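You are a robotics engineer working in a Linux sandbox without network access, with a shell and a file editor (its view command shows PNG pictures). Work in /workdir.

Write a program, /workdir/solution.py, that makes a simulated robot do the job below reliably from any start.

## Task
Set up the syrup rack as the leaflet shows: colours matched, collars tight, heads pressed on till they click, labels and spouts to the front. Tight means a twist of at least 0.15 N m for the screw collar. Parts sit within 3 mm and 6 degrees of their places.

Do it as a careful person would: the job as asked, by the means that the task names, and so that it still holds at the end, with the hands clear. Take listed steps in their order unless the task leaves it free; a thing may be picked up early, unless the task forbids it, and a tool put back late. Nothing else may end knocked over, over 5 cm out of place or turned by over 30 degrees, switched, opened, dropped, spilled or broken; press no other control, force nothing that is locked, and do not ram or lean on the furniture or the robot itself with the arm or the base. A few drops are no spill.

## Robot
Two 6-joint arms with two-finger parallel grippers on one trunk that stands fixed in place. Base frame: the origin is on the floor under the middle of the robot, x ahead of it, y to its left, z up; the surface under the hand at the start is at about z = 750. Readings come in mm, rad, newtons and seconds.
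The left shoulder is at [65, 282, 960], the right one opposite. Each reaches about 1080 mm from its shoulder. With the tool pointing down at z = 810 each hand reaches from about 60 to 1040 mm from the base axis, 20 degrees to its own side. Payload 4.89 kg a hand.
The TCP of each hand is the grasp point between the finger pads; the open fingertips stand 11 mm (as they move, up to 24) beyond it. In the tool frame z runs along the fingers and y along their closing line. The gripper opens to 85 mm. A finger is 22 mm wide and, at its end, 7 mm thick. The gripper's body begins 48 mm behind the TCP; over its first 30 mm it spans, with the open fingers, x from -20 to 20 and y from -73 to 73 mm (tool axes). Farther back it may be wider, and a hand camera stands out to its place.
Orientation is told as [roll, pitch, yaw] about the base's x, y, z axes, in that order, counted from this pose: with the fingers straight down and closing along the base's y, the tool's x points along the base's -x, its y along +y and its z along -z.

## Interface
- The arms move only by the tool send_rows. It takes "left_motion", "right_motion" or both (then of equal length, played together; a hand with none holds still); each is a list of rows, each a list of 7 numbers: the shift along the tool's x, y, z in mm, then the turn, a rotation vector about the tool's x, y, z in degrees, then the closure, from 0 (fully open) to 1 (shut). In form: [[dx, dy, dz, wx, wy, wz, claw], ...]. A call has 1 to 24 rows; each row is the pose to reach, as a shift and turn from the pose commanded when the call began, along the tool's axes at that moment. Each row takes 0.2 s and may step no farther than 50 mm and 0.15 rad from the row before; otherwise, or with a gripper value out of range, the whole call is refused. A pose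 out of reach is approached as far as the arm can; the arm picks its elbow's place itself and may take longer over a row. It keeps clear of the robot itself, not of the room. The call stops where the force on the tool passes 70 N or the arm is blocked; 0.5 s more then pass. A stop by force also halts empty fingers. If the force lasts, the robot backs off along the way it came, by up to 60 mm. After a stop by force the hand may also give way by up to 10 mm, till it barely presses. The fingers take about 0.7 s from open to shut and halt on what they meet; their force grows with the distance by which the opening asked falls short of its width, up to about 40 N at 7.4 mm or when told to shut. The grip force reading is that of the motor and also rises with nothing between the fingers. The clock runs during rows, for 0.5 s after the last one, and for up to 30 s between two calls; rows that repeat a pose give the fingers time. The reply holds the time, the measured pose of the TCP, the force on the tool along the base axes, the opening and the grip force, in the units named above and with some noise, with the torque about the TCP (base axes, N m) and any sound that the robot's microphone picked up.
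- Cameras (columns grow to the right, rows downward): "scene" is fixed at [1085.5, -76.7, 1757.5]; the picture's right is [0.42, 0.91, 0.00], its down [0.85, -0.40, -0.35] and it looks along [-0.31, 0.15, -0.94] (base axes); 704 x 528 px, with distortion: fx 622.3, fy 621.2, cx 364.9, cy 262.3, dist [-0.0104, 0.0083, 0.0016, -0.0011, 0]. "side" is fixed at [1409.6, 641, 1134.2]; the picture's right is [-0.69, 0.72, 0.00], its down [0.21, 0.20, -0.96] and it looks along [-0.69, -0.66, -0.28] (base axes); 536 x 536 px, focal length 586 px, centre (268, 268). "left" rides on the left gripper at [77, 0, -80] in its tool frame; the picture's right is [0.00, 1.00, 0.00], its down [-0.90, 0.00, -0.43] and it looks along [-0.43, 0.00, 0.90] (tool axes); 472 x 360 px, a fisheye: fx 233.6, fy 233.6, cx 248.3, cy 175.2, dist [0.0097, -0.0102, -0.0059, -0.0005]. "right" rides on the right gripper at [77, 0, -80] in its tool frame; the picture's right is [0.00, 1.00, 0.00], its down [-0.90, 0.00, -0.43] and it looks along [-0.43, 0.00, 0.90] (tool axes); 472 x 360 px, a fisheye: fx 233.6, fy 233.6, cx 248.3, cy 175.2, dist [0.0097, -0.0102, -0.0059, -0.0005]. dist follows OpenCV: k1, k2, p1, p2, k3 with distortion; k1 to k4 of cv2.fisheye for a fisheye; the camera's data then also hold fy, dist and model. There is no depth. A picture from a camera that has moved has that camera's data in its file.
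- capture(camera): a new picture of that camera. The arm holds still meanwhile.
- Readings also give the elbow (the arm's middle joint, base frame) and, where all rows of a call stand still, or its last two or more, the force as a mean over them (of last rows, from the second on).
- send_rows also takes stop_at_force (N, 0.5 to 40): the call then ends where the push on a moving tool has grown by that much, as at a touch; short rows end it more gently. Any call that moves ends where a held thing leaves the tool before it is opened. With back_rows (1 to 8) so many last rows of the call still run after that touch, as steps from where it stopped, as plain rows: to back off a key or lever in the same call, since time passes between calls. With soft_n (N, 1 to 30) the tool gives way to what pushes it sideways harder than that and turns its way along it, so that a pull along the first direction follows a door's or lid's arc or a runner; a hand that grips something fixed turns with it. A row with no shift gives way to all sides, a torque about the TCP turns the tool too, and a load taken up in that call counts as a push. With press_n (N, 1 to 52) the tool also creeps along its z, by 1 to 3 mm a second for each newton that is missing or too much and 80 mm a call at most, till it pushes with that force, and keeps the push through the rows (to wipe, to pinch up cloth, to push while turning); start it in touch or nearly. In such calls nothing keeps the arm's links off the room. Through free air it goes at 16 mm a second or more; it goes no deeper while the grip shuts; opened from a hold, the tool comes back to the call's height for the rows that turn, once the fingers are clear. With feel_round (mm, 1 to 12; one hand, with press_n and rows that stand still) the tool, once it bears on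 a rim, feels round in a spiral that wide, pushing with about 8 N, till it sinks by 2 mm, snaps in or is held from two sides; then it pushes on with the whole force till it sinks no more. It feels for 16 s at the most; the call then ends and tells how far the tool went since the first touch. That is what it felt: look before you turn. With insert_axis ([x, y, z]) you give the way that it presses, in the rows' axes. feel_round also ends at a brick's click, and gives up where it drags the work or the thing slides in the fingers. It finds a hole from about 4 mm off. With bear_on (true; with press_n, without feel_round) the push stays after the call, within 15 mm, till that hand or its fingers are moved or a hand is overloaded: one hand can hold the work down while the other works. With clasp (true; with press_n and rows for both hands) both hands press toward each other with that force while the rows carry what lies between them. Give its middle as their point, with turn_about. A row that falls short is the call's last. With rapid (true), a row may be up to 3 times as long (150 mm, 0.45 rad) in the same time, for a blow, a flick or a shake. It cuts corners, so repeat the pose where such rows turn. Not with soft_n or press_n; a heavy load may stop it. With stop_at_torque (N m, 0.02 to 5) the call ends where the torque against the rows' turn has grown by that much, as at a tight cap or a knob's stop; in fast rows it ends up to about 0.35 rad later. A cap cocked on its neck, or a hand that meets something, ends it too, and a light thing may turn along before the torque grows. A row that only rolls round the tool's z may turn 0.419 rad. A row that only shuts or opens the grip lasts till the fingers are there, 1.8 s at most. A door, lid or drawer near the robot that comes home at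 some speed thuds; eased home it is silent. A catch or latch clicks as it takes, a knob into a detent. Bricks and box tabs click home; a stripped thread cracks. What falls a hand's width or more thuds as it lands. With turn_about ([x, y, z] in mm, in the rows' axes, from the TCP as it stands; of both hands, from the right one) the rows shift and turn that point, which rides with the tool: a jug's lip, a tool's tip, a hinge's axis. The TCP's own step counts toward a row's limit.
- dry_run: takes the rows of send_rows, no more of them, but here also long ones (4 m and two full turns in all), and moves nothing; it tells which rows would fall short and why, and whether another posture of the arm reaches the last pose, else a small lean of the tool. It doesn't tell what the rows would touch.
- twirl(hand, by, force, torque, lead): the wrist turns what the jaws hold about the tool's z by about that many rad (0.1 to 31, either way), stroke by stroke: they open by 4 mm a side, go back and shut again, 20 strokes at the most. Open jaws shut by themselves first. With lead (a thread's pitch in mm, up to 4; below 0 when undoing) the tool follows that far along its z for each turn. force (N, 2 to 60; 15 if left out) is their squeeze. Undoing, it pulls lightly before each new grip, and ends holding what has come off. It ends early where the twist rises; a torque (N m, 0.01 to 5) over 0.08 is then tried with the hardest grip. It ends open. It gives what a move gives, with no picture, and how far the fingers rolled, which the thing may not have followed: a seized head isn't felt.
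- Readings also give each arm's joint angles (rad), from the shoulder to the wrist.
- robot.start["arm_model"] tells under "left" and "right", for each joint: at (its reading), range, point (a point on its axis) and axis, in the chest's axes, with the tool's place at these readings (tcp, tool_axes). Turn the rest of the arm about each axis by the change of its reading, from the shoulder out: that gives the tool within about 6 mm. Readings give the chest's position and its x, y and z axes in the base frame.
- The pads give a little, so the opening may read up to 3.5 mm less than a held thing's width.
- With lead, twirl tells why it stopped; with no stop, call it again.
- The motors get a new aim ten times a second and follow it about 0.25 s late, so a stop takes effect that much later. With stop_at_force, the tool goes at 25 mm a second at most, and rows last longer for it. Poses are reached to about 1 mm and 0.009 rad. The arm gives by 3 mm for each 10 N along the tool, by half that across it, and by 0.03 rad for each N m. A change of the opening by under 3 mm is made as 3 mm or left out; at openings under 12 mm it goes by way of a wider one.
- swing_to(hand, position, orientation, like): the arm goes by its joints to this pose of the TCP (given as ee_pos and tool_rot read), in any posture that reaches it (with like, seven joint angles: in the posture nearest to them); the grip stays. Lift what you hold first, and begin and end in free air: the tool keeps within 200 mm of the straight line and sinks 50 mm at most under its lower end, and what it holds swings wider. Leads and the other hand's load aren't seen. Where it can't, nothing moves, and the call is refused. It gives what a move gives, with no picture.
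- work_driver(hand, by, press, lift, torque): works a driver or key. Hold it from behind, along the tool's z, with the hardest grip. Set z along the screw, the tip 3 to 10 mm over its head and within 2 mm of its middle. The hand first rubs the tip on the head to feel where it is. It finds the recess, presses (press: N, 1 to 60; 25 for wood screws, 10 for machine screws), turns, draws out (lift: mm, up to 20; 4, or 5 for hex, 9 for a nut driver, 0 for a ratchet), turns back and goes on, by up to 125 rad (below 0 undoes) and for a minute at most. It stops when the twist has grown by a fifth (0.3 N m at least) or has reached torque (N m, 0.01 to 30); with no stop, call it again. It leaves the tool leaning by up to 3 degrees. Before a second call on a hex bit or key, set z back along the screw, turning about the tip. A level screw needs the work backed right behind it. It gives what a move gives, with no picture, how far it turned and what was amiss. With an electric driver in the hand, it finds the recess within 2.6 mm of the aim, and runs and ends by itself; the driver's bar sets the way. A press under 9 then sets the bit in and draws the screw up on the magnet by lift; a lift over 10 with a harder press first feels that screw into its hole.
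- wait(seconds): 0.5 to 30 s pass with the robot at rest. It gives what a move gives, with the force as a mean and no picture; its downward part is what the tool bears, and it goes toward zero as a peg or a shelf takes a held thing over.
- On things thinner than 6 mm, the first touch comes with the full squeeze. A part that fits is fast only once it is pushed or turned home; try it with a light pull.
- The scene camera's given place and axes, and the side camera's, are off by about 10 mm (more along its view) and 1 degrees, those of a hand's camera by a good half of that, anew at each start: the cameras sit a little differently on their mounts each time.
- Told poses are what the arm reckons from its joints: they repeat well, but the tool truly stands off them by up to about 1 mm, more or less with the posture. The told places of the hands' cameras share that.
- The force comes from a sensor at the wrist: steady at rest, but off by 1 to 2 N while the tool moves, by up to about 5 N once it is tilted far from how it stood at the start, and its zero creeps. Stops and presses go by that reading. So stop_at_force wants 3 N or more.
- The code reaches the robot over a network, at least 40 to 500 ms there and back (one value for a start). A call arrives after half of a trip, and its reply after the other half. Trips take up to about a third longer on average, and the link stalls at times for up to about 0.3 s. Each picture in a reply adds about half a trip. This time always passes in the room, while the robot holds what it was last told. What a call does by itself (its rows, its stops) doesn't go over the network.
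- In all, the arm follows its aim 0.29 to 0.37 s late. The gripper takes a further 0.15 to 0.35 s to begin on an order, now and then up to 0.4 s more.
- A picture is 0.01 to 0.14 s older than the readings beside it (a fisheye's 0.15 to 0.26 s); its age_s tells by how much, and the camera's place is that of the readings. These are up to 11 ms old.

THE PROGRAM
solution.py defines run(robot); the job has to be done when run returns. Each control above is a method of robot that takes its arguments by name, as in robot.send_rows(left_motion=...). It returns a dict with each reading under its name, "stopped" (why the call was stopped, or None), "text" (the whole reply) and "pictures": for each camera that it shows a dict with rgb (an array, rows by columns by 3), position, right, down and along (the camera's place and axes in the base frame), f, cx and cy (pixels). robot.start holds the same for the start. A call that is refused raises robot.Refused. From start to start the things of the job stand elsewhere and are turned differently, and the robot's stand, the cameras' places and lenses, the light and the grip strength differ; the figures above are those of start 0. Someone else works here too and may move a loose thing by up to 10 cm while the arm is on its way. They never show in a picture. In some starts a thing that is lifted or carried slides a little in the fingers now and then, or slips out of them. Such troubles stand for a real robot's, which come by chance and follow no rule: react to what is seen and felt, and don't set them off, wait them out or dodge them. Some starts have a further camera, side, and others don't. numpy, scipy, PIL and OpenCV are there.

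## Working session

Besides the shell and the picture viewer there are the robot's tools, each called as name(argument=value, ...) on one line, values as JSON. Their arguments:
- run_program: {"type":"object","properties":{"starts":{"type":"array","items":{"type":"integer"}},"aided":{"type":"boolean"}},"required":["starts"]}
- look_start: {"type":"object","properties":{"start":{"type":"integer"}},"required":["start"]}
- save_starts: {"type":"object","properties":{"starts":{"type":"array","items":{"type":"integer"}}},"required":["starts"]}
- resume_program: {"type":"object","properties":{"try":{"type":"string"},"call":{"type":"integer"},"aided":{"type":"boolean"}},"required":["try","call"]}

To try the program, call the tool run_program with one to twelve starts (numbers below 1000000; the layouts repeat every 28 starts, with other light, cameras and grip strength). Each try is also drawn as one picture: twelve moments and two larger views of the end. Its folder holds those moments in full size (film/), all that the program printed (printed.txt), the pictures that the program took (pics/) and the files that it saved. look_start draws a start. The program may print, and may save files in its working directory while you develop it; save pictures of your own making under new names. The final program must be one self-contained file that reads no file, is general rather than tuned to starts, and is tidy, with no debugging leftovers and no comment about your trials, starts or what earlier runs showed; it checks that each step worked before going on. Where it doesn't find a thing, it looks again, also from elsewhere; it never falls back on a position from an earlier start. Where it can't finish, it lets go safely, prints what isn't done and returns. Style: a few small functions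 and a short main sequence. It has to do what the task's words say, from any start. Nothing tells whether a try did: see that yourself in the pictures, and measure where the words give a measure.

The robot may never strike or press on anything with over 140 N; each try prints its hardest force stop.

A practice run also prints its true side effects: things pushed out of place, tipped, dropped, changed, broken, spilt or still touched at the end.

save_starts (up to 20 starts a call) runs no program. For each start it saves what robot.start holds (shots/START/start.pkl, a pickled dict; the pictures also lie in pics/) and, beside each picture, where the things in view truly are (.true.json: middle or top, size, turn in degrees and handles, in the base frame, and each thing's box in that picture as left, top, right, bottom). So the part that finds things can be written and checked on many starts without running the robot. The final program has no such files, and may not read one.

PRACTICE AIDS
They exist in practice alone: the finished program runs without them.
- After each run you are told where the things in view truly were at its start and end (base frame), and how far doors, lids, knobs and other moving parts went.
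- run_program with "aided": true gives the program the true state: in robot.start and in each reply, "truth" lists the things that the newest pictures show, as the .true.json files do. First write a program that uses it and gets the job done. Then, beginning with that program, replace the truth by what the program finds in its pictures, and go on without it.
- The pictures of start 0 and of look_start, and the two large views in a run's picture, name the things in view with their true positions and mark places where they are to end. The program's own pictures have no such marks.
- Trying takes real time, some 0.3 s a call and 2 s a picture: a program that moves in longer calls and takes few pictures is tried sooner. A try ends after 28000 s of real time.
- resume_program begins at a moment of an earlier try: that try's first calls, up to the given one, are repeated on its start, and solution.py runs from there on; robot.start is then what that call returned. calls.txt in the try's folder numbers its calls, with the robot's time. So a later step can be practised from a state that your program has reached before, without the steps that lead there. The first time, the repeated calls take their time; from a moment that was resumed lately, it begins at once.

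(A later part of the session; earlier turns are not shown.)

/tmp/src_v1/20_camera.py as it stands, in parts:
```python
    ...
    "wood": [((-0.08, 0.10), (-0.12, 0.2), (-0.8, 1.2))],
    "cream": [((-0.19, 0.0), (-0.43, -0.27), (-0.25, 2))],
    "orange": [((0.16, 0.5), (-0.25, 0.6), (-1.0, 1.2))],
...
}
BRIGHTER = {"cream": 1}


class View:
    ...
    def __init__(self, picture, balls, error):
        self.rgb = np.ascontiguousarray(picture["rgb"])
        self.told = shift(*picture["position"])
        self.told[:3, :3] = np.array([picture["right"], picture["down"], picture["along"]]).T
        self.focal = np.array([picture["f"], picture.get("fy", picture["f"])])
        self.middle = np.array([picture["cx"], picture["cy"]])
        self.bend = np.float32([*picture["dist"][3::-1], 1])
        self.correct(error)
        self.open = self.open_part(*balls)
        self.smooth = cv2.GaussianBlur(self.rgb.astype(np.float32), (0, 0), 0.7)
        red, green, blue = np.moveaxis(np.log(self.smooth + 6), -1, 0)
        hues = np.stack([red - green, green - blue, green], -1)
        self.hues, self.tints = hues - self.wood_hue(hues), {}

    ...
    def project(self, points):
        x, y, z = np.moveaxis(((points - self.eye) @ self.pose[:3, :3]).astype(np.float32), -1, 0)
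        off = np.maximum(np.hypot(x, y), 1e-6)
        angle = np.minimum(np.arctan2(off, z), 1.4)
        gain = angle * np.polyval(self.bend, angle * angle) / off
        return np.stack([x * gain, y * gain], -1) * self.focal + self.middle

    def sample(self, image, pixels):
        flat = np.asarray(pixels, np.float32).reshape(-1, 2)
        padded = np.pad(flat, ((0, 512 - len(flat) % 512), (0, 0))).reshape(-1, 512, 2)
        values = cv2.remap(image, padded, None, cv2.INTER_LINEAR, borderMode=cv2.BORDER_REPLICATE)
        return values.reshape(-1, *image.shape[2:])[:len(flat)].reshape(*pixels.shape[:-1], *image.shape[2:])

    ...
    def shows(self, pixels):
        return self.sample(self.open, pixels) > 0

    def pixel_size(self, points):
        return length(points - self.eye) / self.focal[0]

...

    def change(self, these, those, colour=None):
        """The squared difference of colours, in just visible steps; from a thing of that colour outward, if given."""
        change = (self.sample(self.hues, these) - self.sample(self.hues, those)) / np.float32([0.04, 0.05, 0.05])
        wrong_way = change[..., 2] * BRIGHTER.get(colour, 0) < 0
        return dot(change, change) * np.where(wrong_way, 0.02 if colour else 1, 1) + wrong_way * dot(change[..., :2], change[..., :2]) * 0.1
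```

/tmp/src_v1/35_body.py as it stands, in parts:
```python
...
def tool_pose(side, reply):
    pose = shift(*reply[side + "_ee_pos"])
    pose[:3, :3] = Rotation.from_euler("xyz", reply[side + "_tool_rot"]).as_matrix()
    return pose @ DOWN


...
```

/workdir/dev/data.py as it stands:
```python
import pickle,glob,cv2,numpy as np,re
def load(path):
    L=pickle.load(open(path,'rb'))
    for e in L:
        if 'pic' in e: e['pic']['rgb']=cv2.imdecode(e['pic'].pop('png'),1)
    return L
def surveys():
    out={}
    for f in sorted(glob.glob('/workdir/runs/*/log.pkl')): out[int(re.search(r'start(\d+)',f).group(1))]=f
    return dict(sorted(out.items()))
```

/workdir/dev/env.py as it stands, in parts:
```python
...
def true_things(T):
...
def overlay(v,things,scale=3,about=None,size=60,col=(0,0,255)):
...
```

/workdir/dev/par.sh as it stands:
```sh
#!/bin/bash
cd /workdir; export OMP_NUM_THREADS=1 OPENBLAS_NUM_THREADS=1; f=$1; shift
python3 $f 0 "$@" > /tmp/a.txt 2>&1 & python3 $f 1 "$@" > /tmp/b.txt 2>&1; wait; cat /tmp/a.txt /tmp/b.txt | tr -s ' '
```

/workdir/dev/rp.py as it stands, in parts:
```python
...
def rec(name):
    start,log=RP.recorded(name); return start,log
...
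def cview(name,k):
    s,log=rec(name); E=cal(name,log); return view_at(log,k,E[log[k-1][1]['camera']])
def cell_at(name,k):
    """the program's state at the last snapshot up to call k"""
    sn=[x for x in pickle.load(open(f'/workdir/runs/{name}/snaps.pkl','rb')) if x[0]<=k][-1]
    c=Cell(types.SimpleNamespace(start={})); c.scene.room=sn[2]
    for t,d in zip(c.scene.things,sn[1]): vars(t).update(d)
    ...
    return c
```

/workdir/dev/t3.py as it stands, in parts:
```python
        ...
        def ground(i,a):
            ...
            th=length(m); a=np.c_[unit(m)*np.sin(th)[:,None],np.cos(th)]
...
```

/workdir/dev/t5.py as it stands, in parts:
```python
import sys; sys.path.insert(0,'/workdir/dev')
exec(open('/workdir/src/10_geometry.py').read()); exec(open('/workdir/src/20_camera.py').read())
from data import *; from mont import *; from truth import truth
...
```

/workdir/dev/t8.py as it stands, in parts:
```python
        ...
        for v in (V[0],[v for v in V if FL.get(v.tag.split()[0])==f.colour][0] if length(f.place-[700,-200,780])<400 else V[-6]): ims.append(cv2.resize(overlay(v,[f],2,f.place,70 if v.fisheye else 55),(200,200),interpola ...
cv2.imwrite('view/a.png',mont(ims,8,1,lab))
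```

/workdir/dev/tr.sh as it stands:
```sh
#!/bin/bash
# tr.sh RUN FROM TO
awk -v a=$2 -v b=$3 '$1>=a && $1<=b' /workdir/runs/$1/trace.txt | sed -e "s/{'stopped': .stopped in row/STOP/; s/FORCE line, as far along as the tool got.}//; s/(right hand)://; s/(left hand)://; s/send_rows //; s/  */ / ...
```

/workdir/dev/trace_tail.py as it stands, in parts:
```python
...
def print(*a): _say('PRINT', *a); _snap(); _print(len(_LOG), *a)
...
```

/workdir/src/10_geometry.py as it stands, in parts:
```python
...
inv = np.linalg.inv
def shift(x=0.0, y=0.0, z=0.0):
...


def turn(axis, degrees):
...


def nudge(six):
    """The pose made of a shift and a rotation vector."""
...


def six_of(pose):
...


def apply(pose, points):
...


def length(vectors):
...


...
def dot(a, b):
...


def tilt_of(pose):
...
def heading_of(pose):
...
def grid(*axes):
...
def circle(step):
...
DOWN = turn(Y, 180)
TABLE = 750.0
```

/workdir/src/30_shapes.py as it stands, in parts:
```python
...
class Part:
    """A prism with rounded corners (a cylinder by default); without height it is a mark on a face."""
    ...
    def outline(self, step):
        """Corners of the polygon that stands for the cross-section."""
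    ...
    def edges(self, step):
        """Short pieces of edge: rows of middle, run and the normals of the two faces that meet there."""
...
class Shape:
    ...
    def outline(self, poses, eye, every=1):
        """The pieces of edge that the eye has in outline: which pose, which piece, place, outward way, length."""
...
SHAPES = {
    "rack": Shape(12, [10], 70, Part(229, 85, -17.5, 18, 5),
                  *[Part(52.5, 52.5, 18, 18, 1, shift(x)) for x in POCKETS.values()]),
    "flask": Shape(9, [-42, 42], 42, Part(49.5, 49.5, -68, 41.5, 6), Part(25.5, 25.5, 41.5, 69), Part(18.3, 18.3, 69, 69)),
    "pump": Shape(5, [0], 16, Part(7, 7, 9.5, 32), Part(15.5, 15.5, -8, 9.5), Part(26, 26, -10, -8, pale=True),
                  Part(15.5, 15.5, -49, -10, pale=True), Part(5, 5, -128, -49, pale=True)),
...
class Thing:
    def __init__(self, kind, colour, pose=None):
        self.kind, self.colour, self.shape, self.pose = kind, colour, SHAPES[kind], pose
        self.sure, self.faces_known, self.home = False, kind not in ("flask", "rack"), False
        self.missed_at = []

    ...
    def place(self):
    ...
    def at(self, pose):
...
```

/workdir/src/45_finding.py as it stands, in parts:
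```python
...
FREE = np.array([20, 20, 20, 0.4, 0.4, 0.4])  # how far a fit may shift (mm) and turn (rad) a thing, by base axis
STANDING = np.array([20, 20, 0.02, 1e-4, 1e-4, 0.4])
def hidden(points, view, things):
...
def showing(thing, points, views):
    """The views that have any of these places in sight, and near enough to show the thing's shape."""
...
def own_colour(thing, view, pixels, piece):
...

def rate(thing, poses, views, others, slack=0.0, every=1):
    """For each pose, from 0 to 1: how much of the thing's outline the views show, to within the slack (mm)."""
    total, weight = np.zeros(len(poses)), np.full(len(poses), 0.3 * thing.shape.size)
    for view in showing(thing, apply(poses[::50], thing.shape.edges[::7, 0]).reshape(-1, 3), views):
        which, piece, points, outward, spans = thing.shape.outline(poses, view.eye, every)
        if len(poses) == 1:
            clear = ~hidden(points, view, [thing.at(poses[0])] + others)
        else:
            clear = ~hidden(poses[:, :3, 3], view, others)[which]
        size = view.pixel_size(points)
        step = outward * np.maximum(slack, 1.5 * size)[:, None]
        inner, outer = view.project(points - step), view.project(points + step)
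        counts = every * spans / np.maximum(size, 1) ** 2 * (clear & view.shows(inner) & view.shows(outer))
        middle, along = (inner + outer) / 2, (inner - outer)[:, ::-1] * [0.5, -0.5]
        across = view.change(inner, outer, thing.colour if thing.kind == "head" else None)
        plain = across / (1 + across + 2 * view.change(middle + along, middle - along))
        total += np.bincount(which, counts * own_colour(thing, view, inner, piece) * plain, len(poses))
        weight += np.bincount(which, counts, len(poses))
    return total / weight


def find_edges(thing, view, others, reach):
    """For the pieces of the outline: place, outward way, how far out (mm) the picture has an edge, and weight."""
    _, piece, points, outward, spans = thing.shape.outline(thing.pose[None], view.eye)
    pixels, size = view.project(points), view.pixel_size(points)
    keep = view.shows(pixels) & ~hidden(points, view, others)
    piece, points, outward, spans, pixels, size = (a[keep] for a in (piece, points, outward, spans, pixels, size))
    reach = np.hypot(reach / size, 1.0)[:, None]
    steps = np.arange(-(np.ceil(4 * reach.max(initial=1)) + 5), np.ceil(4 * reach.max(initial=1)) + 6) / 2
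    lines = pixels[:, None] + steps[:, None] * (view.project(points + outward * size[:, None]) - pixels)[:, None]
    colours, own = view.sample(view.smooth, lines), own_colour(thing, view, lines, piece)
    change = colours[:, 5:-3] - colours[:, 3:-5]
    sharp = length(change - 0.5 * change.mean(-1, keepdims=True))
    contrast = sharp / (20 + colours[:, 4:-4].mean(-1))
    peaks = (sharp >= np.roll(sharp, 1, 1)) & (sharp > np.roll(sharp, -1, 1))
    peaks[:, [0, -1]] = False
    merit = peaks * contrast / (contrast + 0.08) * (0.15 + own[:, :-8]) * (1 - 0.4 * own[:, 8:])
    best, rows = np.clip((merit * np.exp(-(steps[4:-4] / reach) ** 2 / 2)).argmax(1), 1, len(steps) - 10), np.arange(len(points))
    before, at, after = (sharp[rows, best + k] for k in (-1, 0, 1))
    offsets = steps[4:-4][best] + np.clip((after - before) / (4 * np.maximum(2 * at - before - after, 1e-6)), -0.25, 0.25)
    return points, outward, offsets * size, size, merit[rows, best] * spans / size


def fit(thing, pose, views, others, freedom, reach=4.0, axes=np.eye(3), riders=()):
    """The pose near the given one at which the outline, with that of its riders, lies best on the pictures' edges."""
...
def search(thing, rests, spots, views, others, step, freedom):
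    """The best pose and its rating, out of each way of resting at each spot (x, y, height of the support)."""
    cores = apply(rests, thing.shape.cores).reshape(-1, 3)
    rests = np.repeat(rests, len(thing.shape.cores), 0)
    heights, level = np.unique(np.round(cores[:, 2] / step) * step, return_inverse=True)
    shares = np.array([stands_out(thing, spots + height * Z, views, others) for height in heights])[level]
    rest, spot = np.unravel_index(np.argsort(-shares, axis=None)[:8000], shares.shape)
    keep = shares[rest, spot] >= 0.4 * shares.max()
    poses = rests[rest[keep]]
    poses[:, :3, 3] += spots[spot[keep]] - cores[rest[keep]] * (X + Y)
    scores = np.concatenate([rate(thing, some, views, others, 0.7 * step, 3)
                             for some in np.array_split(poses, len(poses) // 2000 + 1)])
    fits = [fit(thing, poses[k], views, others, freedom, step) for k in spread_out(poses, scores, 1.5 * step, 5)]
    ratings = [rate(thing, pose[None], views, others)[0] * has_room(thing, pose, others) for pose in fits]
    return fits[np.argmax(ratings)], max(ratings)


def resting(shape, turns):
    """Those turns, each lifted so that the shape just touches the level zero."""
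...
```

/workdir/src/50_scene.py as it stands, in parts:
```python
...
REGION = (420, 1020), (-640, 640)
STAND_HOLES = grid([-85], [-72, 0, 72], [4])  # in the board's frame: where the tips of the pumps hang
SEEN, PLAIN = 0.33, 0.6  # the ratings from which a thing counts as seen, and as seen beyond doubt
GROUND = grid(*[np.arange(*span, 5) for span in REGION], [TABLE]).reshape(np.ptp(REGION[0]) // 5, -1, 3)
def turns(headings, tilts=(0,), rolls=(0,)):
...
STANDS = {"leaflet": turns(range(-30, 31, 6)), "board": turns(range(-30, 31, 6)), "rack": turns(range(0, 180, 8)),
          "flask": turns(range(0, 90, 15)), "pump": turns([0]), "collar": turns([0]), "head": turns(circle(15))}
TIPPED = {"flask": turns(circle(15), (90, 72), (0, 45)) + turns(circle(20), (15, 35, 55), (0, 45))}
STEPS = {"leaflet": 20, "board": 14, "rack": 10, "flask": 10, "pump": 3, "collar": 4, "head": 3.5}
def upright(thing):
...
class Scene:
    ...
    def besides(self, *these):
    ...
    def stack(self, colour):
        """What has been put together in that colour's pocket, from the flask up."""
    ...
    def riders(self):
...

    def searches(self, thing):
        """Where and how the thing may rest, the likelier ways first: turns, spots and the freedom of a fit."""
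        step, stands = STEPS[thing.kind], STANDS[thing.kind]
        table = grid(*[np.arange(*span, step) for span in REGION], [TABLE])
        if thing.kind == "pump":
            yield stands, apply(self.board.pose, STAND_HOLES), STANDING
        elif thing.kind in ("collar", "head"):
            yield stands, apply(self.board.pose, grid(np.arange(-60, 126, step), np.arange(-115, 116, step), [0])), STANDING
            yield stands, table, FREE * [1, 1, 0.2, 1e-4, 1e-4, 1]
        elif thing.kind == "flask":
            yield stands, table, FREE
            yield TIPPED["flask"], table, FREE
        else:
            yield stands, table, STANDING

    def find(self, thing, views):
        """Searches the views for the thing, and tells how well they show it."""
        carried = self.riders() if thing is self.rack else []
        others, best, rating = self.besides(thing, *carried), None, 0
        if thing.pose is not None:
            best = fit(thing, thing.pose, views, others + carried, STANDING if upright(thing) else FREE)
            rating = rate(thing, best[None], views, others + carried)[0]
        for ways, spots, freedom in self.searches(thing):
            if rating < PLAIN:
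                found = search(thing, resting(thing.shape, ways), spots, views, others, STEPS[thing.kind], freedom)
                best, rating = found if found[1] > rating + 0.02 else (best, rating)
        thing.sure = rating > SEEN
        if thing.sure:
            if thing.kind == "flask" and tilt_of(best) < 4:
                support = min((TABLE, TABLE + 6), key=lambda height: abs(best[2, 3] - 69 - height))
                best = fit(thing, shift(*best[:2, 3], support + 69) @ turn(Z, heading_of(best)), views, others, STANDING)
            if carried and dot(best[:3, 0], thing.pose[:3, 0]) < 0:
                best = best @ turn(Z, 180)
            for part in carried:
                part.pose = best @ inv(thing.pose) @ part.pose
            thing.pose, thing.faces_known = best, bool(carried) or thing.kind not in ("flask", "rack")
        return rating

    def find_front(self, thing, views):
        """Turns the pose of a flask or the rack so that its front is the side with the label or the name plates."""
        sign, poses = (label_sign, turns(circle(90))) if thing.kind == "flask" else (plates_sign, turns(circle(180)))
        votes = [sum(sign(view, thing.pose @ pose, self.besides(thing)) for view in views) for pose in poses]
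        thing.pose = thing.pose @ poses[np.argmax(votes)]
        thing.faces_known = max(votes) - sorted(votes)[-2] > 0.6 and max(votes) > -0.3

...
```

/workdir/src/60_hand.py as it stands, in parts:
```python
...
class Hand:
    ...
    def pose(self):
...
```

```bash
cd /workdir && cat > /tmp/v.py <<'EOF'
exec(open('/workdir/dev/rp.py').read())
import re,collections
R=collections.defaultdict(list)
for d in sorted(glob.glob('runs/015_*')):
    run=d[5:]; s,log=rec(run); L=open(d+'/trace.txt').read().split('\n'); last=None
    for i,l in enumerate(L):
        m=re.match(r'\s*(\d+)\s+take (.*?) -> (left|right)',l)
        if m: last=m[2],m[3]; continue
        m=re.match(r'\s*(\d+)\s+check_hold (\w+) .*hold \[(.*)\]',l)
        if m and last:
            k=int(m[1]); name,side=last; last=None; h=np.array(m[3].split(),float)
            if np.hypot(h[3],h[4])>3: continue
            j=k-2
            while 'left_ee_pos' not in log[j][2]: j-=1
            tool=tool_pose(side,log[j][2]); kind=name.split()[-1]
            T=[t for t in true_things(log[k-1][2]['truth']) if t.kind==kind]
            t=min(T,key=lambda t:length(t.place-tool[:3,3]))
            if t.t['tilt']>3: continue
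            p=apply(inv(tool),t.place[None])[0]; R[kind].append([*p,*(h[:3]-p)])
for k,v in R.items():
    v=np.array(v); print(k,len(v),'true in tool mean',v[:,:3].mean(0),'sd',v[:,:3].std(0),'max',np.abs(v[:,:2]).max(0),'| my error mean',v[:,3:].mean(0),'sd',v[:,3:].std(0))
EOF
python3 /tmp/v.py; for r in runs/015_*; do awk '/(seat_flask|insert_pump|put_on_collar) [a-z]/{k=$2} /press_head|set_down|tighten/{k=""} /lower/&&k{n[k]++} /take/&&k{t[k]++} END{for(k in n) printf "%s %d/%d  ",k,n[k],t[k]; print ""}' $r/trace.txt; done; dev/tr.sh 015_start56 160 186 170; dev/tr.sh 015_start68 160 176 170
```

```text
flask 52 true in tool mean [-22.96  -3.09  43.78] sd [ 93.04 109.98  68.78] max [374.12 734.11] | my error mean [ 22.89   5.55 -11.99] sd [ 93.09 114.2   70.76]
rack 6 true in tool mean [-163.08 -136.34  179.02] sd [229.49 275.11 129.43] max [387.86 475.65] | my error mean [ 163.06  136.9  -146.62] sd [230.23 275.19 129.57]
pump 32 true in tool mean [-0.31 -0.14 19.07] sd [1.15 0.48 0.43] max [4.42 1.03] | my error mean [ 0.22  0.67 -0.27] sd [1.12 1.01 1.57]
collar 40 true in tool mean [-0.13  0.02 16.91] sd [1.07 0.31 1.02] max [2.07 0.65] | my error mean [ 0.    0.42 -0.2 ] sd [1.03 0.84 1.21]
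head 48 true in tool mean [ 0.05 -0.14 21.19] sd [1.03 0.39 1.26] max [2.6  0.84] | my error mean [-0.21  0.27  0.94] sd [1.41 0.72 1.31]












160 check_hold left -> 0.29 (741.7 260.0 888.0 h27.8 t0.0) err[-3.3 -0. -0. ] h90.0 t1 hold [ 0.04 2.19 19.41 -5.17 -9.16 60.17]
161 take cream pump -> left (810.1 27.9 905.5 h23.1 t0.0) (740.9 260.0 1022.4 h27.8 t0.2) err[ -4.2 0.1 134.4] h90.0 t1
163 check_hold left -> 0.46 (808.9 27.4 1045.7 h22.7 t0.1) err[-3.1 0.4 -0.3] h85.0 t1 hold [-0.04 2.39 19.47 -5.15 -9.2 60.17]
163 confirm left cream flask -> 0.64 (807.2 27.2 826.5 h-127.1 t0.0) err[-1.8 0.2 -0.5] h-127.0 t0
166 lower left (807.2 27.2 905.5 h23.1 t0.0) 130 6 -> 0.20 (807.5 27.5 905.7 h22.8 t0.1) err[ -4.5 0.5 -140.3] h85.0 t1
169 confirm left cream pump -> 0.36 (804.7 33.8 905.5 h23.8 t0.0) err[-5.3 6.8 -0.5] h86.0 t0
169 insert_pump cream
169 plan cream pump -> left (-1.9 3.3 18.7 h120.0 t170.0) (807.2 27.2 905.5 h-36.9 t0.0) (804.7 33.8 905.5 h23.8 t0.0) err[-5.3 6.8 -0.5] h86.0 t0
172 confirm left cream pump -> 0.33 (803.2 35.6 905.5 h26.3 t0.0) err[-6.8 8.6 -0.5] h86.0 t0
177 !! MOVED cream pump [810. 27. 858.] -> [811. 30. 858.] yaw 86.0 86.0 tilt 0 1 in tool [-2.2 -3.3 67.6] [-1.2 -0.2 67.6]
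178 check_hold left -> 0.14 (805.0 35.9 905.5 h23.8 t0.0) err[-6. 5.8 -0.5] h86.0 t1 hold [ -1.45 1.1 19.34 -5.23 9.32 -59.84]
179 take cream pump -> left (807.2 27.2 905.5 h-36.9 t0.0) (804.7 36.0 1040.1 h23.8 t0.0) err[ -6.3 5.9 134.1] h86.0 t1
181 check_hold left -> 0.46 (805.1 27.5 1049.4 h-37.1 t0.3) err[-0.2 7.5 3.4] h25.0 t1 hold [ -2.12 -1.44 15.67 -5.1 9.39 -59.85]
181 confirm left cream flask -> 0.79 (808.1 28.2 826.5 h-127.4 t0.0) err[-0.9 1.2 -0.5] h-127.0 t0
183 lower left (808.1 28.2 905.5 h-36.9 t0.0) 130 6 -> 4.72 (807.7 28.7 910.2 h-37.1 t0.4) err[ 3. 8.7 -135.8] h25.0 t1
184 !! MOVED cream pump [809. 23. 860.] -> [810. 28. 858.] yaw 25.0 24.0 tilt 3 0 in tool [ 1.3 -0. 66.1] [ 7.1 0.6 67.5]
186 confirm left cream pump -> 0.49 (809.2 27.7 905.5 h-39.3 t0.0) err[-0.8 -0.3 -0.5] h24.0 t0
186 insert_pump cream
186 insert_pump -> True
186 insert_pump orange
186 plan orange pump -> left (-0.0 -0.0 19.0 h-90.0 t180.0) (765.5 -30.2 905.5 h-126.9 t0.0) (744.3 332.4 888.0 h-0.2 t0.0) err[ 0.3 0.4 -0. ] h90.0 t0
160 check_hold left -> 0.22 (641.5 305.6 888.0 h10.2 t0.0) err[-3.5 -4.4 -0. ] h90.0 t2 hold [-0.28 1.69 19.5 -0.42 -0.37 75.2 ]
161 take cream pump -> left (788.0 53.2 905.5 h173.6 t0.0) (641.1 305.5 1022.7 h10.2 t0.2) err[ -4.1 -4.4 134.7] h90.0 t2
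164 check_hold left -> 0.50 (785.4 53.5 1048.0 h173.4 t0.3) err[2.3 3.7 3. ] h-105.0 t1 hold [-0.27 -0.1 16.09 -0.28 -0.5 75.2 ]
164 confirm left cream flask -> 0.80 (787.5 55.3 826.5 h174.1 t0.0) err[-0.5 0.3 -0.5] h174.0 t0
167 lower left (787.5 55.3 905.5 h173.6 t0.0) 130 6 -> 3.81 (788.5 56.8 909.3 h173.8 t0.1) err[ 5.5 6.7 -135.7] h-105.0 t1
170 confirm left cream pump -> 0.63 (787.2 54.1 905.5 h166.7 t0.0) err[-0.8 -0.9 -0.5] h-105.0 t0
170 insert_pump cream
170 insert_pump -> True
170 insert_pump orange
170 plan orange pump -> left (-0.0 -0.0 19.0 h-90.0 t180.0) (715.8 60.5 905.5 h173.6 t0.0) (643.9 381.6 888.0 h0.7 t0.0) err[-0.1 -0.4 -0. ] h90.0 t0
173 confirm left orange pump -> (643.9 381.6 888.0 h0.7 t0.0) UNSURE err[-0.1 -0.4 -0. ] h90.0 t0
173 take orange pump -> (643.9 381.6 888.0 h0.7 t0.0) UNSURE err[-0.1 -0.4 -0. ] h90.0 t0
173 PRINT the orange pump is not where it was
173 insert_pump orange
```

```bash
cd /workdir && cat > /tmp/v.py <<'EOF'
exec(open('/workdir/dev/rp.py').read())
import re
ims=[]
items=[('015_start56',169,'cream pump'),('015_start68',173,'orange pump')]
for run in ('015_start56','015_start68','015_start77','015_start63','015_start79','015_start70'):
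    for l in open(f'runs/{run}/trace.txt'):
        m=re.match(r'\s*(\d+)\s+confirm \w+ cream pump',l)
        if m: items.append((run,int(m[1]),'cream pump')); break
for run,k,name in items:
    v=cview(run,k); T=[t for t in true_things(v.truth) if str(t)==name][0]; c=cell_at(run,k); th=[t for t in c.scene.things if str(t)==name][0]
    a=overlay(v,[T],3,T.place,65); cv2.putText(a,'%s %d %.2f'%(run[-2:],k,rate(T,T.pose[None],[v],c.scene.besides(th))[0]),(5,20),0,0.7,(0,0,255),2); ims.append(a)
cv2.imwrite('view/a.png',np.vstack([np.hstack(ims[i:i+4]) for i in range(0,len(ims),4)]))
EOF
python3 /tmp/v.py
```

```text
(no output)
```

View /workdir/view/a.png

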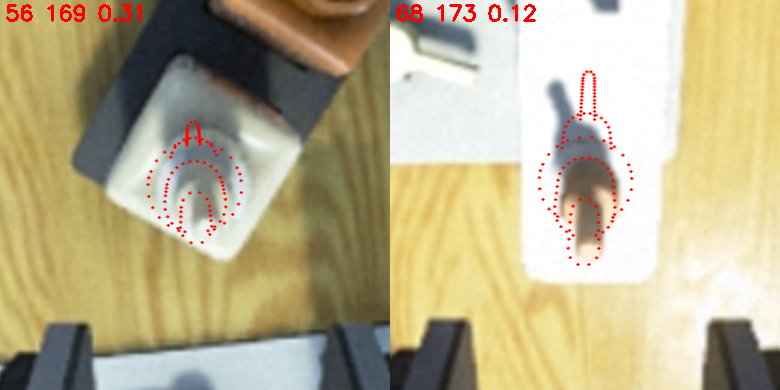

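```bash
cd /workdir && python3 - <<'EOF'
p='src/20_camera.py'; s=open(p).read()
s=s.replace('''        red, green, blue = np.moveaxis''','''        self.burnt = np.clip((self.smooth.min(-1) - 225) / 20, 0, 1)
        red, green, blue = np.moveaxis''')
a=s.index('    def change(')
s=s[:a]+'''    def change(self, these, those, cream=False):
        """The squared difference of colours, in just visible steps; cream has to be brighter or yellower than its ground."""
        change = (self.sample(self.hues, these) - self.sample(self.hues, those)) / np.float32([0.04, 0.05, 0.05])
        wrong_way = cream & (change[..., 2] < 0) & (change[..., 1] < 1.5)
        return np.where(wrong_way, 0.02 * dot(change, change) + 0.1 * dot(change[..., :2], change[..., :2]), dot(change, change))
'''
s=s.replace('BRIGHTER = {"cream": 1}\n','')
s=s.replace('"cream": [((-0.19, 0.0), (-0.43, -0.27), (-0.25, 2))]','"cream": [((-0.19, 0.0), (-0.43, -0.25), (-0.25, 2))]')
open(p,'w').write(s)
p='src/45_finding.py'; s=open(p).read()
a=s.index('def rate('); b=s.index('def find_edges')
s=s[:a]+'''def evidence(thing, poses, views, others, slack=0.0, every=1):
    """For each pose: how much of the thing's outline the views show, to within the slack (mm), and how much they could."""
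    total, weight = np.zeros(len(poses)), np.full(len(poses), 0.3 * thing.shape.size)
    for view in showing(thing, apply(poses[::50], thing.shape.edges[::7, 0]).reshape(-1, 3), views):
        which, piece, points, outward, spans = thing.shape.outline(poses, view.eye, every)
        if len(poses) == 1:
            clear = ~hidden(points, view, [thing.at(poses[0])] + others)
        else:
            clear = ~hidden(poses[:, :3, 3], view, others)[which]
        size = view.pixel_size(points)
        step = outward * np.maximum(slack, 1.5 * size)[:, None]
        inner, outer = view.project(points - step), view.project(points + step)
        counts = every * spans / np.maximum(size, 1) ** 2 * (clear & view.shows(inner) & view.shows(outer))
        middle, along = (inner + outer) / 2, (inner - outer)[:, ::-1] * [0.5, -0.5]
        own, across = own_colour(thing, view, inner, piece), view.change(inner, outer, str(thing) == "cream head")
        plain = across / (1 + across + 2 * view.change(middle + along, middle - along))
        blind = own * (1 - plain) * view.sample(view.burnt, inner) * view.sample(view.burnt, outer)
        total += np.bincount(which, counts * own * plain, len(poses))
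        weight += np.bincount(which, counts * (1 - 0.7 * blind), len(poses))
    return total, weight


def rate(things, views, others):
    """From 0 to 1: how well the views show these things where they are taken to be."""
    total, weight = np.sum([evidence(thing, thing.pose[None], views, [*others, *[o for o in things if o is not thing]])
                            for thing in things], (0, 2))
    return total / weight


'''+s[b:]
s=s.replace('thing.colour if thing.kind == "head" else None','str(thing) == "cream head"')
s=s.replace('''np.concatenate([rate(thing, some, views, others, 0.7 * step, 3)''','''np.concatenate([np.divide(*evidence(thing, some, views, others, 0.7 * step, 3))''')
s=s.replace('rate(thing, pose[None], views, others)[0] * has_room','rate([thing.at(pose)], views, others) * has_room')
open(p,'w').write(s)
p='src/50_scene.py'; s=open(p).read()
s=s.replace('rate(thing, best[None], views, others + carried)[0]','rate([thing.at(best)], views, others + carried)')
open(p,'w').write(s)
EOF
cat > dev/t16.py <<'EOF'
# relative head/stem fit on pictures where the head is on the stem
exec(open('/workdir/dev/rp.py').read())
import re
res=[]
for d in sorted(glob.glob('runs/015_*'))[int(sys.argv[1])::2]:
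    run=d[5:]; L=open(d+'/trace.txt').read().split('\n'); st=None
    for l in L:
        m=re.match(r'\s*(\d+)\s+press_head (\w+)$',l.rstrip())
        if m: st=dict(col=m[2]); continue
        if not st: continue
        m=re.match(r'\s*(\d+)\s+lower .*-> +(\S+) \(\S+ \S+ (\S+)',l)
        if m: st.setdefault('zt',float(m[3])); continue
        m=re.match(r'\s*(\d+)\s+check_hold (\w+) .*true h\S+ t(\S+) hold \[(.*)\]',l)
        if m and 'zt' not in st: st['hold']=nudge(np.array(m[4].split(),float)/[1,1,1,57.3,57.3,57.3])@inv(DOWN); continue
        if m and float(m[3])<3:
            k=int(m[1]); v=cview(run,k); c=cell_at(run,k); S=c.scene; col=st['col']
            head=S.heads[col].at(shift(z=950-st['zt'])@v.tool@st['hold']); fl,pu,co=S.stack(col)[:3]
            P=shift(*head.place[:2],905.5); pu=pu.at(P); co=co.at(P@shift(z=-14)); F=np.array([5,5,.02,1e-4,1e-4,.2])
            H=fit(head,head.pose,[v],[],F,3)
            out=[]
            for main,rid in((pu,[co]),(pu,[]),(co,[pu])):
                Q=fit(main,main.pose,[v],[head.at(H)],STANDING,3,riders=rid)
                out.append(((H-Q)[:3,3]@v.tool[:3,:3])[:2])
            print(run[-2:],k,col,'roll %.0f'%(57.3*six_of(st['hold']@DOWN)[5]),'zt',st['zt'],'hx',((H-head.pose)[:3,3]@v.tool[:3,:3])[:2],*out,'r %.2f %.2f'%(rate([head.at(H)],[v],[]),rate([pu.at(Q@shift(z=14)),co.at(Q)],[v],[head.at(H)])),flush=True); st=None
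EOF
dev/par.sh dev/t16.py
```

```text
(no output)
```

```bash
cd /workdir && grep -n 'press_head\|  lower' runs/015_start68/trace.txt | tail -8 | cat -A | cut -c1-140
```

```text
223:374 press_head  green$
232:393  lower left (727.3 307.7 768.5 h92.0 t0.0) 18 12 -> 7.54 (727.6 307.6 776.0 h91.8 t0.2)   err[  96.6  226.  -222.9] true h175.0 t2$
234:395 press_head  green$
243:414  lower left (728.6 309.3 768.5 h93.6 t0.0) 18 12 -> -0.90 (728.4 308.9 767.6 h93.3 t0.5)   err[  98.4  227.7 -230.5] true h173.0 t0$
244:416 press_head  green$
252:431  lower left (647.5 71.0 938.5 h173.6 t0.0) 24 0 -> 10.76 (647.7 71.4 949.2 h173.6 t0.2)   err[  4.2   4.3 -48.7] true h173.0 t0$
253:434  lower left (642.8 69.2 938.5 h173.6 t0.0) 13.76 0.24 -> 7.15 (642.8 69.1 945.6 h174.0 t0.0)   err[ -0.7   2.  -52.4] true h173.0 t0
257:441 press_head  -> True$
```

```bash
cd /workdir && sed -i 's/press_head (\\w+)\$/press_head +(\\w+)$/' dev/t16.py && sed -i "s/true h\\\\S+ t(\\\\S+) hold/true h\\\\S+ t(\\\\S+) +hold/" dev/t16.py && dev/par.sh dev/t16.py
```

```text
56 329 cream roll 66 zt 948.9 hx [1.33 0.18] [ 0.91 -0.8 ] [ 1.12 -0.79] [ 0.94 -0.84] r 0.53 0.48
56 355 orange roll 119 zt 949.2 hx [0.71 0.4 ] [0.42 0.15] [0.96 0.27] [0.42 0.11] r 0.59 0.26
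56 383 green roll 118 zt 949.3 hx [1.02 0.27] [0.73 0.38] [1.23 0.06] [0.7 0.41] r 0.58 0.35
63 368 cream roll 88 zt 951.2 hx [-1.45 0.06] [0.25 0.02] [-0.47 -0.22] [0.22 0.09] r 0.41 0.49
67 502 cream roll 89 zt 950.9 hx [-1.8 0.82] [-0.51 -0.44] [ 0.64 -0.35] [-0.46 -0.51] r 0.37 0.52
67 623 orange roll 117 zt 948.0 hx [2.61 0.38] [ 1.26 -0.04] [ 1.88 -0.11] [1.29 0. ] r 0.61 0.27
67 681 green roll 116 zt 948.4 hx [2.77 0.74] [ 1.58 -0.28] [ 2.09 -0.2 ] [ 1.6 -0.28] r 0.56 0.29
70 336 cream roll 63 zt 950.3 hx [-0.01 -0.24] [ 0.92 -0.12] [ 1.1 -0.09] [ 0.85 -0.06] r 0.37 0.46
75 436 cream roll 65 zt 953.3 hx [-3.73 0.61] [-0.69 -0.28] [-1.1 -0.87] [-0.84 -0.35] r 0.50 0.47
59 439 cream roll 61 zt 949.5 hx [ 0.91 -0.16] [1.79 0.05] [ 1.77 -0.32] [1.83 0.1 ] r 0.53 0.49
59 488 orange roll 74 zt 949.9 hx [-0.57 0.41] [0.78 0.42] [ 1.6 -0.22] [0.88 0.39] r 0.52 0.21
66 370 cream roll 116 zt 950.9 hx [-0.91 0.2 ] [-0.38 0.08] [0.03 0.28] [-0.34 0.13] r 0.52 0.49
68 317 cream roll -107 zt 949.8 hx [0.33 0.31] [-0.06 -0.7 ] [ 0.29 -0.81] [-0.13 -0.79] r 0.35 0.43
68 345 orange roll 117 zt 949.7 hx [0.47 0.03] [0.43 0.9 ] [0.9 0.77] [0.43 0.94] r 0.62 0.31
68 435 green roll 118 zt 949.2 hx [ 0.38 -0.07] [ 0.38 -0.23] [ 1. -0.4] [ 0.38 -0.23] r 0.65 0.37
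71 291 cream roll 63 zt 951.5 hx [-1.4 0.15] [ 0.17 -0.34] [ 0.18 -0.29] [ 0.12 -0.44] r 0.52 0.49
77 339 cream roll -106 zt 949.9 hx [0.01 0.25] [0.91 0.58] [1.47 0.14] [0.95 0.61] r 0.38 0.52
77 368 orange roll 74 zt 951.0 hx [-0.19 -0.04] [ 0.33 -0.57] [ 0.82 -0.58] [ 0.26 -0.57] r 0.55 0.27
77 419 green roll 119 zt 950.3 hx [-0.16 -0.41] [ 0.3 -0.12] [0.62 0. ] [ 0.3 -0.12] r 0.60 0.28
79 324 cream roll 118 zt 949.2 hx [0.82 0.11] [ 0.92 -0.25] [ 1.57 -0.73] [ 0.99 -0.3 ] r 0.43 0.45
```

```bash
cd /workdir && grep -h 'twirl' runs/015_*/trace.txt | sed 's/.*lead.: 3}//' | cut -c1-260 | awk 'NR<=2'; cat > /tmp/v.py <<'EOF'
exec(open('/workdir/dev/rp.py').read())
for d in sorted(glob.glob('runs/015_*')):
    s,log=rec(d[5:]); o=[]
    for n,a,r in log:
        if n=='twirl':
            x={k:v for k,v in r.items() if not k.startswith(('left_','right_','chest','truth','pictures','text','time_s'))}
            o.append('%.1f/%s z%.1f %s'%(x.get('fingers rolled',0),x.get('strokes'),r[a['hand']+'_ee_pos'][2],x.get('heard') or '')); last=r
        if r.get('heard') and n!='twirl': o.append('<%s %.0f>'%(r['heard'],max(r['left_wrist_force'][2],r['right_wrist_force'][2])))
    print(d[-2:],*o)
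print(last['text'][-900:]); print([k for k in last])
for r,k in (('015_start75',301),('015_start78',321)): print(rec(r)[1][k-1][2]['stopped'])
EOF
python3 /tmp/v.py; grep -h 'find orange head' runs/015_start79/trace.txt runs/015_start75/trace.txt | cut -c1-130; grep -h 'find *orange head' runs/015_start7[59]/trace.txt | sed 's/  */ /g' | cut -c1-130
```

```text
 [809.5, 27.8, 909.3] F [-0.3, 1.0, 0.4] T [-0.17, -0.03, 0.01] w 52.1 {'stopped': 'the twist at the wrist rose to the torque asked for', 'fingers rolled': 9.25, 'strokes': 5}
 [764.3, -31.0, 910.5] F [-0.2, 0.7, 0.3] T [-0.1, -0.02, 0.0] w 51.2 {'stopped': 'the twist at the wrist rose to the torque asked for', 'fingers rolled': 9.495, 'strokes': 5}
56 9.2/5 z909.3  9.5/5 z910.5  9.7/5 z910.8  <snap 37> <snap 35> <snap 39>
59 13.9/7 z908.0  9.3/5 z909.0  9.6/5 z910.3  <snap 38> <snap 35> <snap 34>
63 9.7/6 z909.7  9.7/5 z909.0  9.5/5 z910.0  <snap 34>
66 9.4/6 z909.4  9.5/6 z909.7  9.5/6 z910.5  <snap 38>
67 9.6/5 z909.7  9.3/5 z908.7  9.1/5 z909.8  <snap 36> <snap 38> <snap 40>
68 9.0/5 z909.5  9.0/5 z910.0  9.0/5 z909.4  <snap 33> <snap 3> <snap 3>
70 9.8/6 z909.3  9.4/6 z909.3  9.4/6 z910.0  <snap 3>
71 9.6/6 z909.9  9.7/5 z909.0  9.7/5 z909.8  <snap 4>
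75 9.5/6 z909.3  9.6/6 z910.7  <thud 0> 9.6/6 z909.1  <snap 3> <thud 1> <thud 0>
77 9.5/5 z908.9  9.6/5 z909.7  9.6/5 z910.4  <snap 35> <snap 36> <snap 36>
78 9.1/5 z909.7  9.1/5 z909.2  9.0/5 z908.7  <thud -1>
79 9.4/6 z910.1  9.5/6 z908.8  9.6/6 z910.1  <snap 37>
time_s: 868.5
left_ee_pos: [705.5, -84.6, 910.1]
left_tool_rot: [-0.002, -0.005, -0.625]
left_wrist_force: [-0.3, -0.9, 0.2]
left_mean force: [-0.44, -0.69, 0.16]
left_wrist_torque: [0.15, -0.02, 0.01]
left_gripper_width: 51.8
left_grasp_force: 0.0
left_joint angles: [0.499, 0.867, 0.0, 0.918, 1.789, 1.569, -0.126]
left_elbow: [341.0, 259.0, 1234.9]
right_ee_pos: [420.7, -519.7, 1130.5]
right_tool_rot: [0.0, 0.004, 0.005]
right_wrist_force: [0.0, 0.6, -0.3]
right_mean force: [0.06, 0.43, -0.51]
right_wrist_torque: [-0.11, 0.02, 0.0]
right_gripper_width: 67.5
right_grasp_force: 0.1
right_joint angles: [-0.635, -0.34, 0.0, 1.88, 1.538, 1.573, -0.641]
right_elbow: [-49.9, -329.9, 1361.0]
chest position: [-0.0, 0.1, 960.0]
chest axes: [[1.0, 0.0, 0.0], [0.0, 1.0, 0.0], [0.0, 0.0, 1.0]]
fingers rolled: 9.617
strokes: 6
stopped: the twist at the wrist rose to the torque asked for
['stopped', 'text', 'time_s', 'left_ee_pos', 'left_tool_rot', 'left_wrist_force', 'left_mean force', 'left_wrist_torque', 'left_gripper_width', 'left_grasp_force', 'left_joint angles', 'left_elbow', 'right_ee_pos', 'right_tool_rot', 'right_wrist_force', 'right_mean force', 'right_wrist_torque', 'right_gripper_width', 'right_grasp_force', 'right_joint angles', 'right_elbow', 'chest position', 'chest axes', 'fingers rolled', 'strokes', 'truth']
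stopped in row 8 (left hand): the held thing left the tool; the commanded pose is now the measured one
stopped in row 9 (left hand): the held thing left the tool; the commanded pose is now the measured one
 40 find orange head -> 0.67 (731.4 187.9 765.9 h89.7 t0.0) err[ 1.4 -0.2 -2.1] true h90.0 t0
484 find orange head -> 0.34 (839.9 272.2 768.5 h155.6 t0.0) err[ 1.7 -1. 3.5] true h126.0 t76
636 find orange head -> 0.35 (779.8 211.0 768.5 h91.5 t0.0) err[-0.2 -1.6 0.5] true h-97.0 t180
 41 find orange head -> 0.61 (829.0 137.4 768.5 h89.5 t0.0) err[-1. -0.7 0.5] true h90.0 t0
380 find orange head -> 0.31 (832.7 131.9 768.5 h84.6 t0.0) UNSURE err[ -3.4 -11.4 3.5] true h102.0 t76
396 find orange head -> 0.48 (566.9 -332.7 757.9 h92.5 t0.0) err[-269.1 -474.1 -7.1] true h102.0 t76
416 find orange head -> 0.50 (701.4 -463.2 757.9 h-159.4 t0.0) err[-153.6 -592.1 -7.1] true h102.0 t76
437 find orange head -> 0.51 (455.3 -422.1 756.2 h128.3 t0.0) err[-383.7 -555.4 -8.8] true h102.0 t76
457 find orange head -> 0.45 (594.9 -330.1 760.9 h-68.0 t0.0) err[-268.1 -477.3 -4.1] true h102.0 t76
```

```bash
cd /workdir && cp -r src /tmp/src_v2 && python3 - <<'EOF'
p='src/50_scene.py'; s=open(p).read()
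a=s.index('TIPPED ='); b=s.index('STEPS =')
s=s[:a]+'''FALLEN = {"flask": turns(circle(15), (90, 72), (0, 45)) + turns(circle(20), (15, 35, 55), (0, 45)),
          "pump": turns(circle(4), [85]), "collar": turns([0], (0, 180)) + turns(circle(15), [90]),
          "head": turns(circle(15), (0, 180)) + turns(circle(15), [84], (13, 167))}
SMALL = ("pump", "collar", "head")
'''+s[b:]
a=s.index('    def searches('); b=s.index('    def find_front(')
s=s[:a]+'''    def searches(self, thing, anywhere):
        """Where and how the thing may rest, the likelier ways first: turns, spots and the freedom of a fit."""
        step, stands = STEPS[thing.kind], STANDS[thing.kind]
        table = grid(*[np.arange(*span, step) for span in REGION], [TABLE])
        if thing.kind == "pump":
            yield stands, apply(self.board.pose, STAND_HOLES), STANDING
        elif thing.kind in SMALL:
            yield stands, apply(self.board.pose, grid(np.arange(-60, 126, step), np.arange(-115, 116, step), [0])), STANDING
        else:
            yield stands, table, FREE if thing.kind == "flask" else STANDING
        if thing.kind == "flask" or (thing.kind in SMALL and anywhere):
            yield FALLEN[thing.kind], table + MAT / 2 * Z * (thing.kind in SMALL), FREE

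    def locate(self, thing, views, anywhere=False, near=None, avoid=()):
        """The pose at which the views show the thing best, and how well."""
        carried = self.riders() if thing is self.rack else []
        others, best, rating = self.besides(thing, *carried), None, 0
        if thing.pose is not None and not thing.fell and near is None:
            best = fit(thing, thing.pose, views, others + carried, STANDING if upright(thing) else FREE)
            rating = rate([thing.at(best)], views, others + carried)
        for ways, spots, freedom in self.searches(thing, anywhere):
            for place in avoid:
                spots = spots[length((spots - place)[:, :2]) > 30]
            if near is not None:
                spots = spots[length((spots - near)[:, :2]) < 35 + thing.shape.girth]
            if len(spots) and (rating < PLAIN or thing.fell):
                found = search(thing, resting(thing.shape, ways), spots, views, others, STEPS[thing.kind], freedom)
                best, rating = found if found[1] > rating + 0.02 else (best, rating)
        return best, rating

    def adopt(self, thing, pose, views):
        """Takes the thing to be there from now on; what stands nearly upright on the table is set quite so."""
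        carried = self.riders() if thing is self.rack else []
        stand = resting(thing.shape, turns([heading_of(pose)]))[0]
        support = min((TABLE, TABLE + MAT), key=lambda height: abs(pose[2, 3] - stand[2, 3] - height))
        if thing.kind in ("flask", "collar", "head") and tilt_of(pose) < (4 if thing.kind == "flask" else 10):
            pose = fit(thing, shift(*pose[:2, 3], support) @ stand, views, self.besides(thing), STANDING)
        if carried and dot(pose[:3, 0], thing.pose[:3, 0]) < 0:
            pose = pose @ turn(Z, 180)
        for part in carried:
            part.pose = pose @ inv(thing.pose) @ part.pose
        thing.pose, thing.sure, thing.fell = pose, True, False
        thing.faces_known = bool(carried) or thing.kind not in ("flask", "rack")

    def find(self, thing, views):
        pose, rating = self.locate(thing, views)
        if rating > SEEN:
            self.adopt(thing, pose, views)
        return rating

'''+s[b:]
s=s.replace("SEEN, PLAIN = 0.33, 0.6  # the ratings from which a thing counts as seen, and as seen beyond doubt","HINT, SEEN, PLAIN = 0.2, 0.33, 0.6  # the ratings from which a thing is worth a look, seen, and seen beyond doubt\nMAT = 6  # the height of the draining boards")
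open(p,'w').write(s)

p='src/30_shapes.py'; s=open(p).read()
s=s.replace('''        self.sure, self.faces_known, self.home = False, kind not in ("flask", "rack"), False
''','''        self.sure = self.fell = self.home = self.fast = False  # seen there; dropped; in its place; screwed or snapped on
        self.faces_known = kind not in ("flask", "rack")
''')
s=s.replace('Part(49.5, 49.5, -68, 41.5, 6)','Part(49.5, 49.5, -68, 41.5, 6)')
open(p,'w').write(s)
EOF
grep -n '69\|68' src/50_scene.py src/30_shapes.py | head; python3 - <<'EOF'
exec(open('/workdir/dev/env.py').read())
for k in ('flask','collar','head','rack'): print(k,resting(SHAPES[k],turns([0]))[0][2,3])
EOF
```

```text
src/30_shapes.py:86:    "flask": Shape(9, [-42, 42], 42, Part(49.5, 49.5, -68, 41.5, 6), Part(25.5, 25.5, 41.5, 69), Part(18.3, 18.3, 69, 69)),
flask 68.0
collar 10.0
head 12.5
rack 17.5
```

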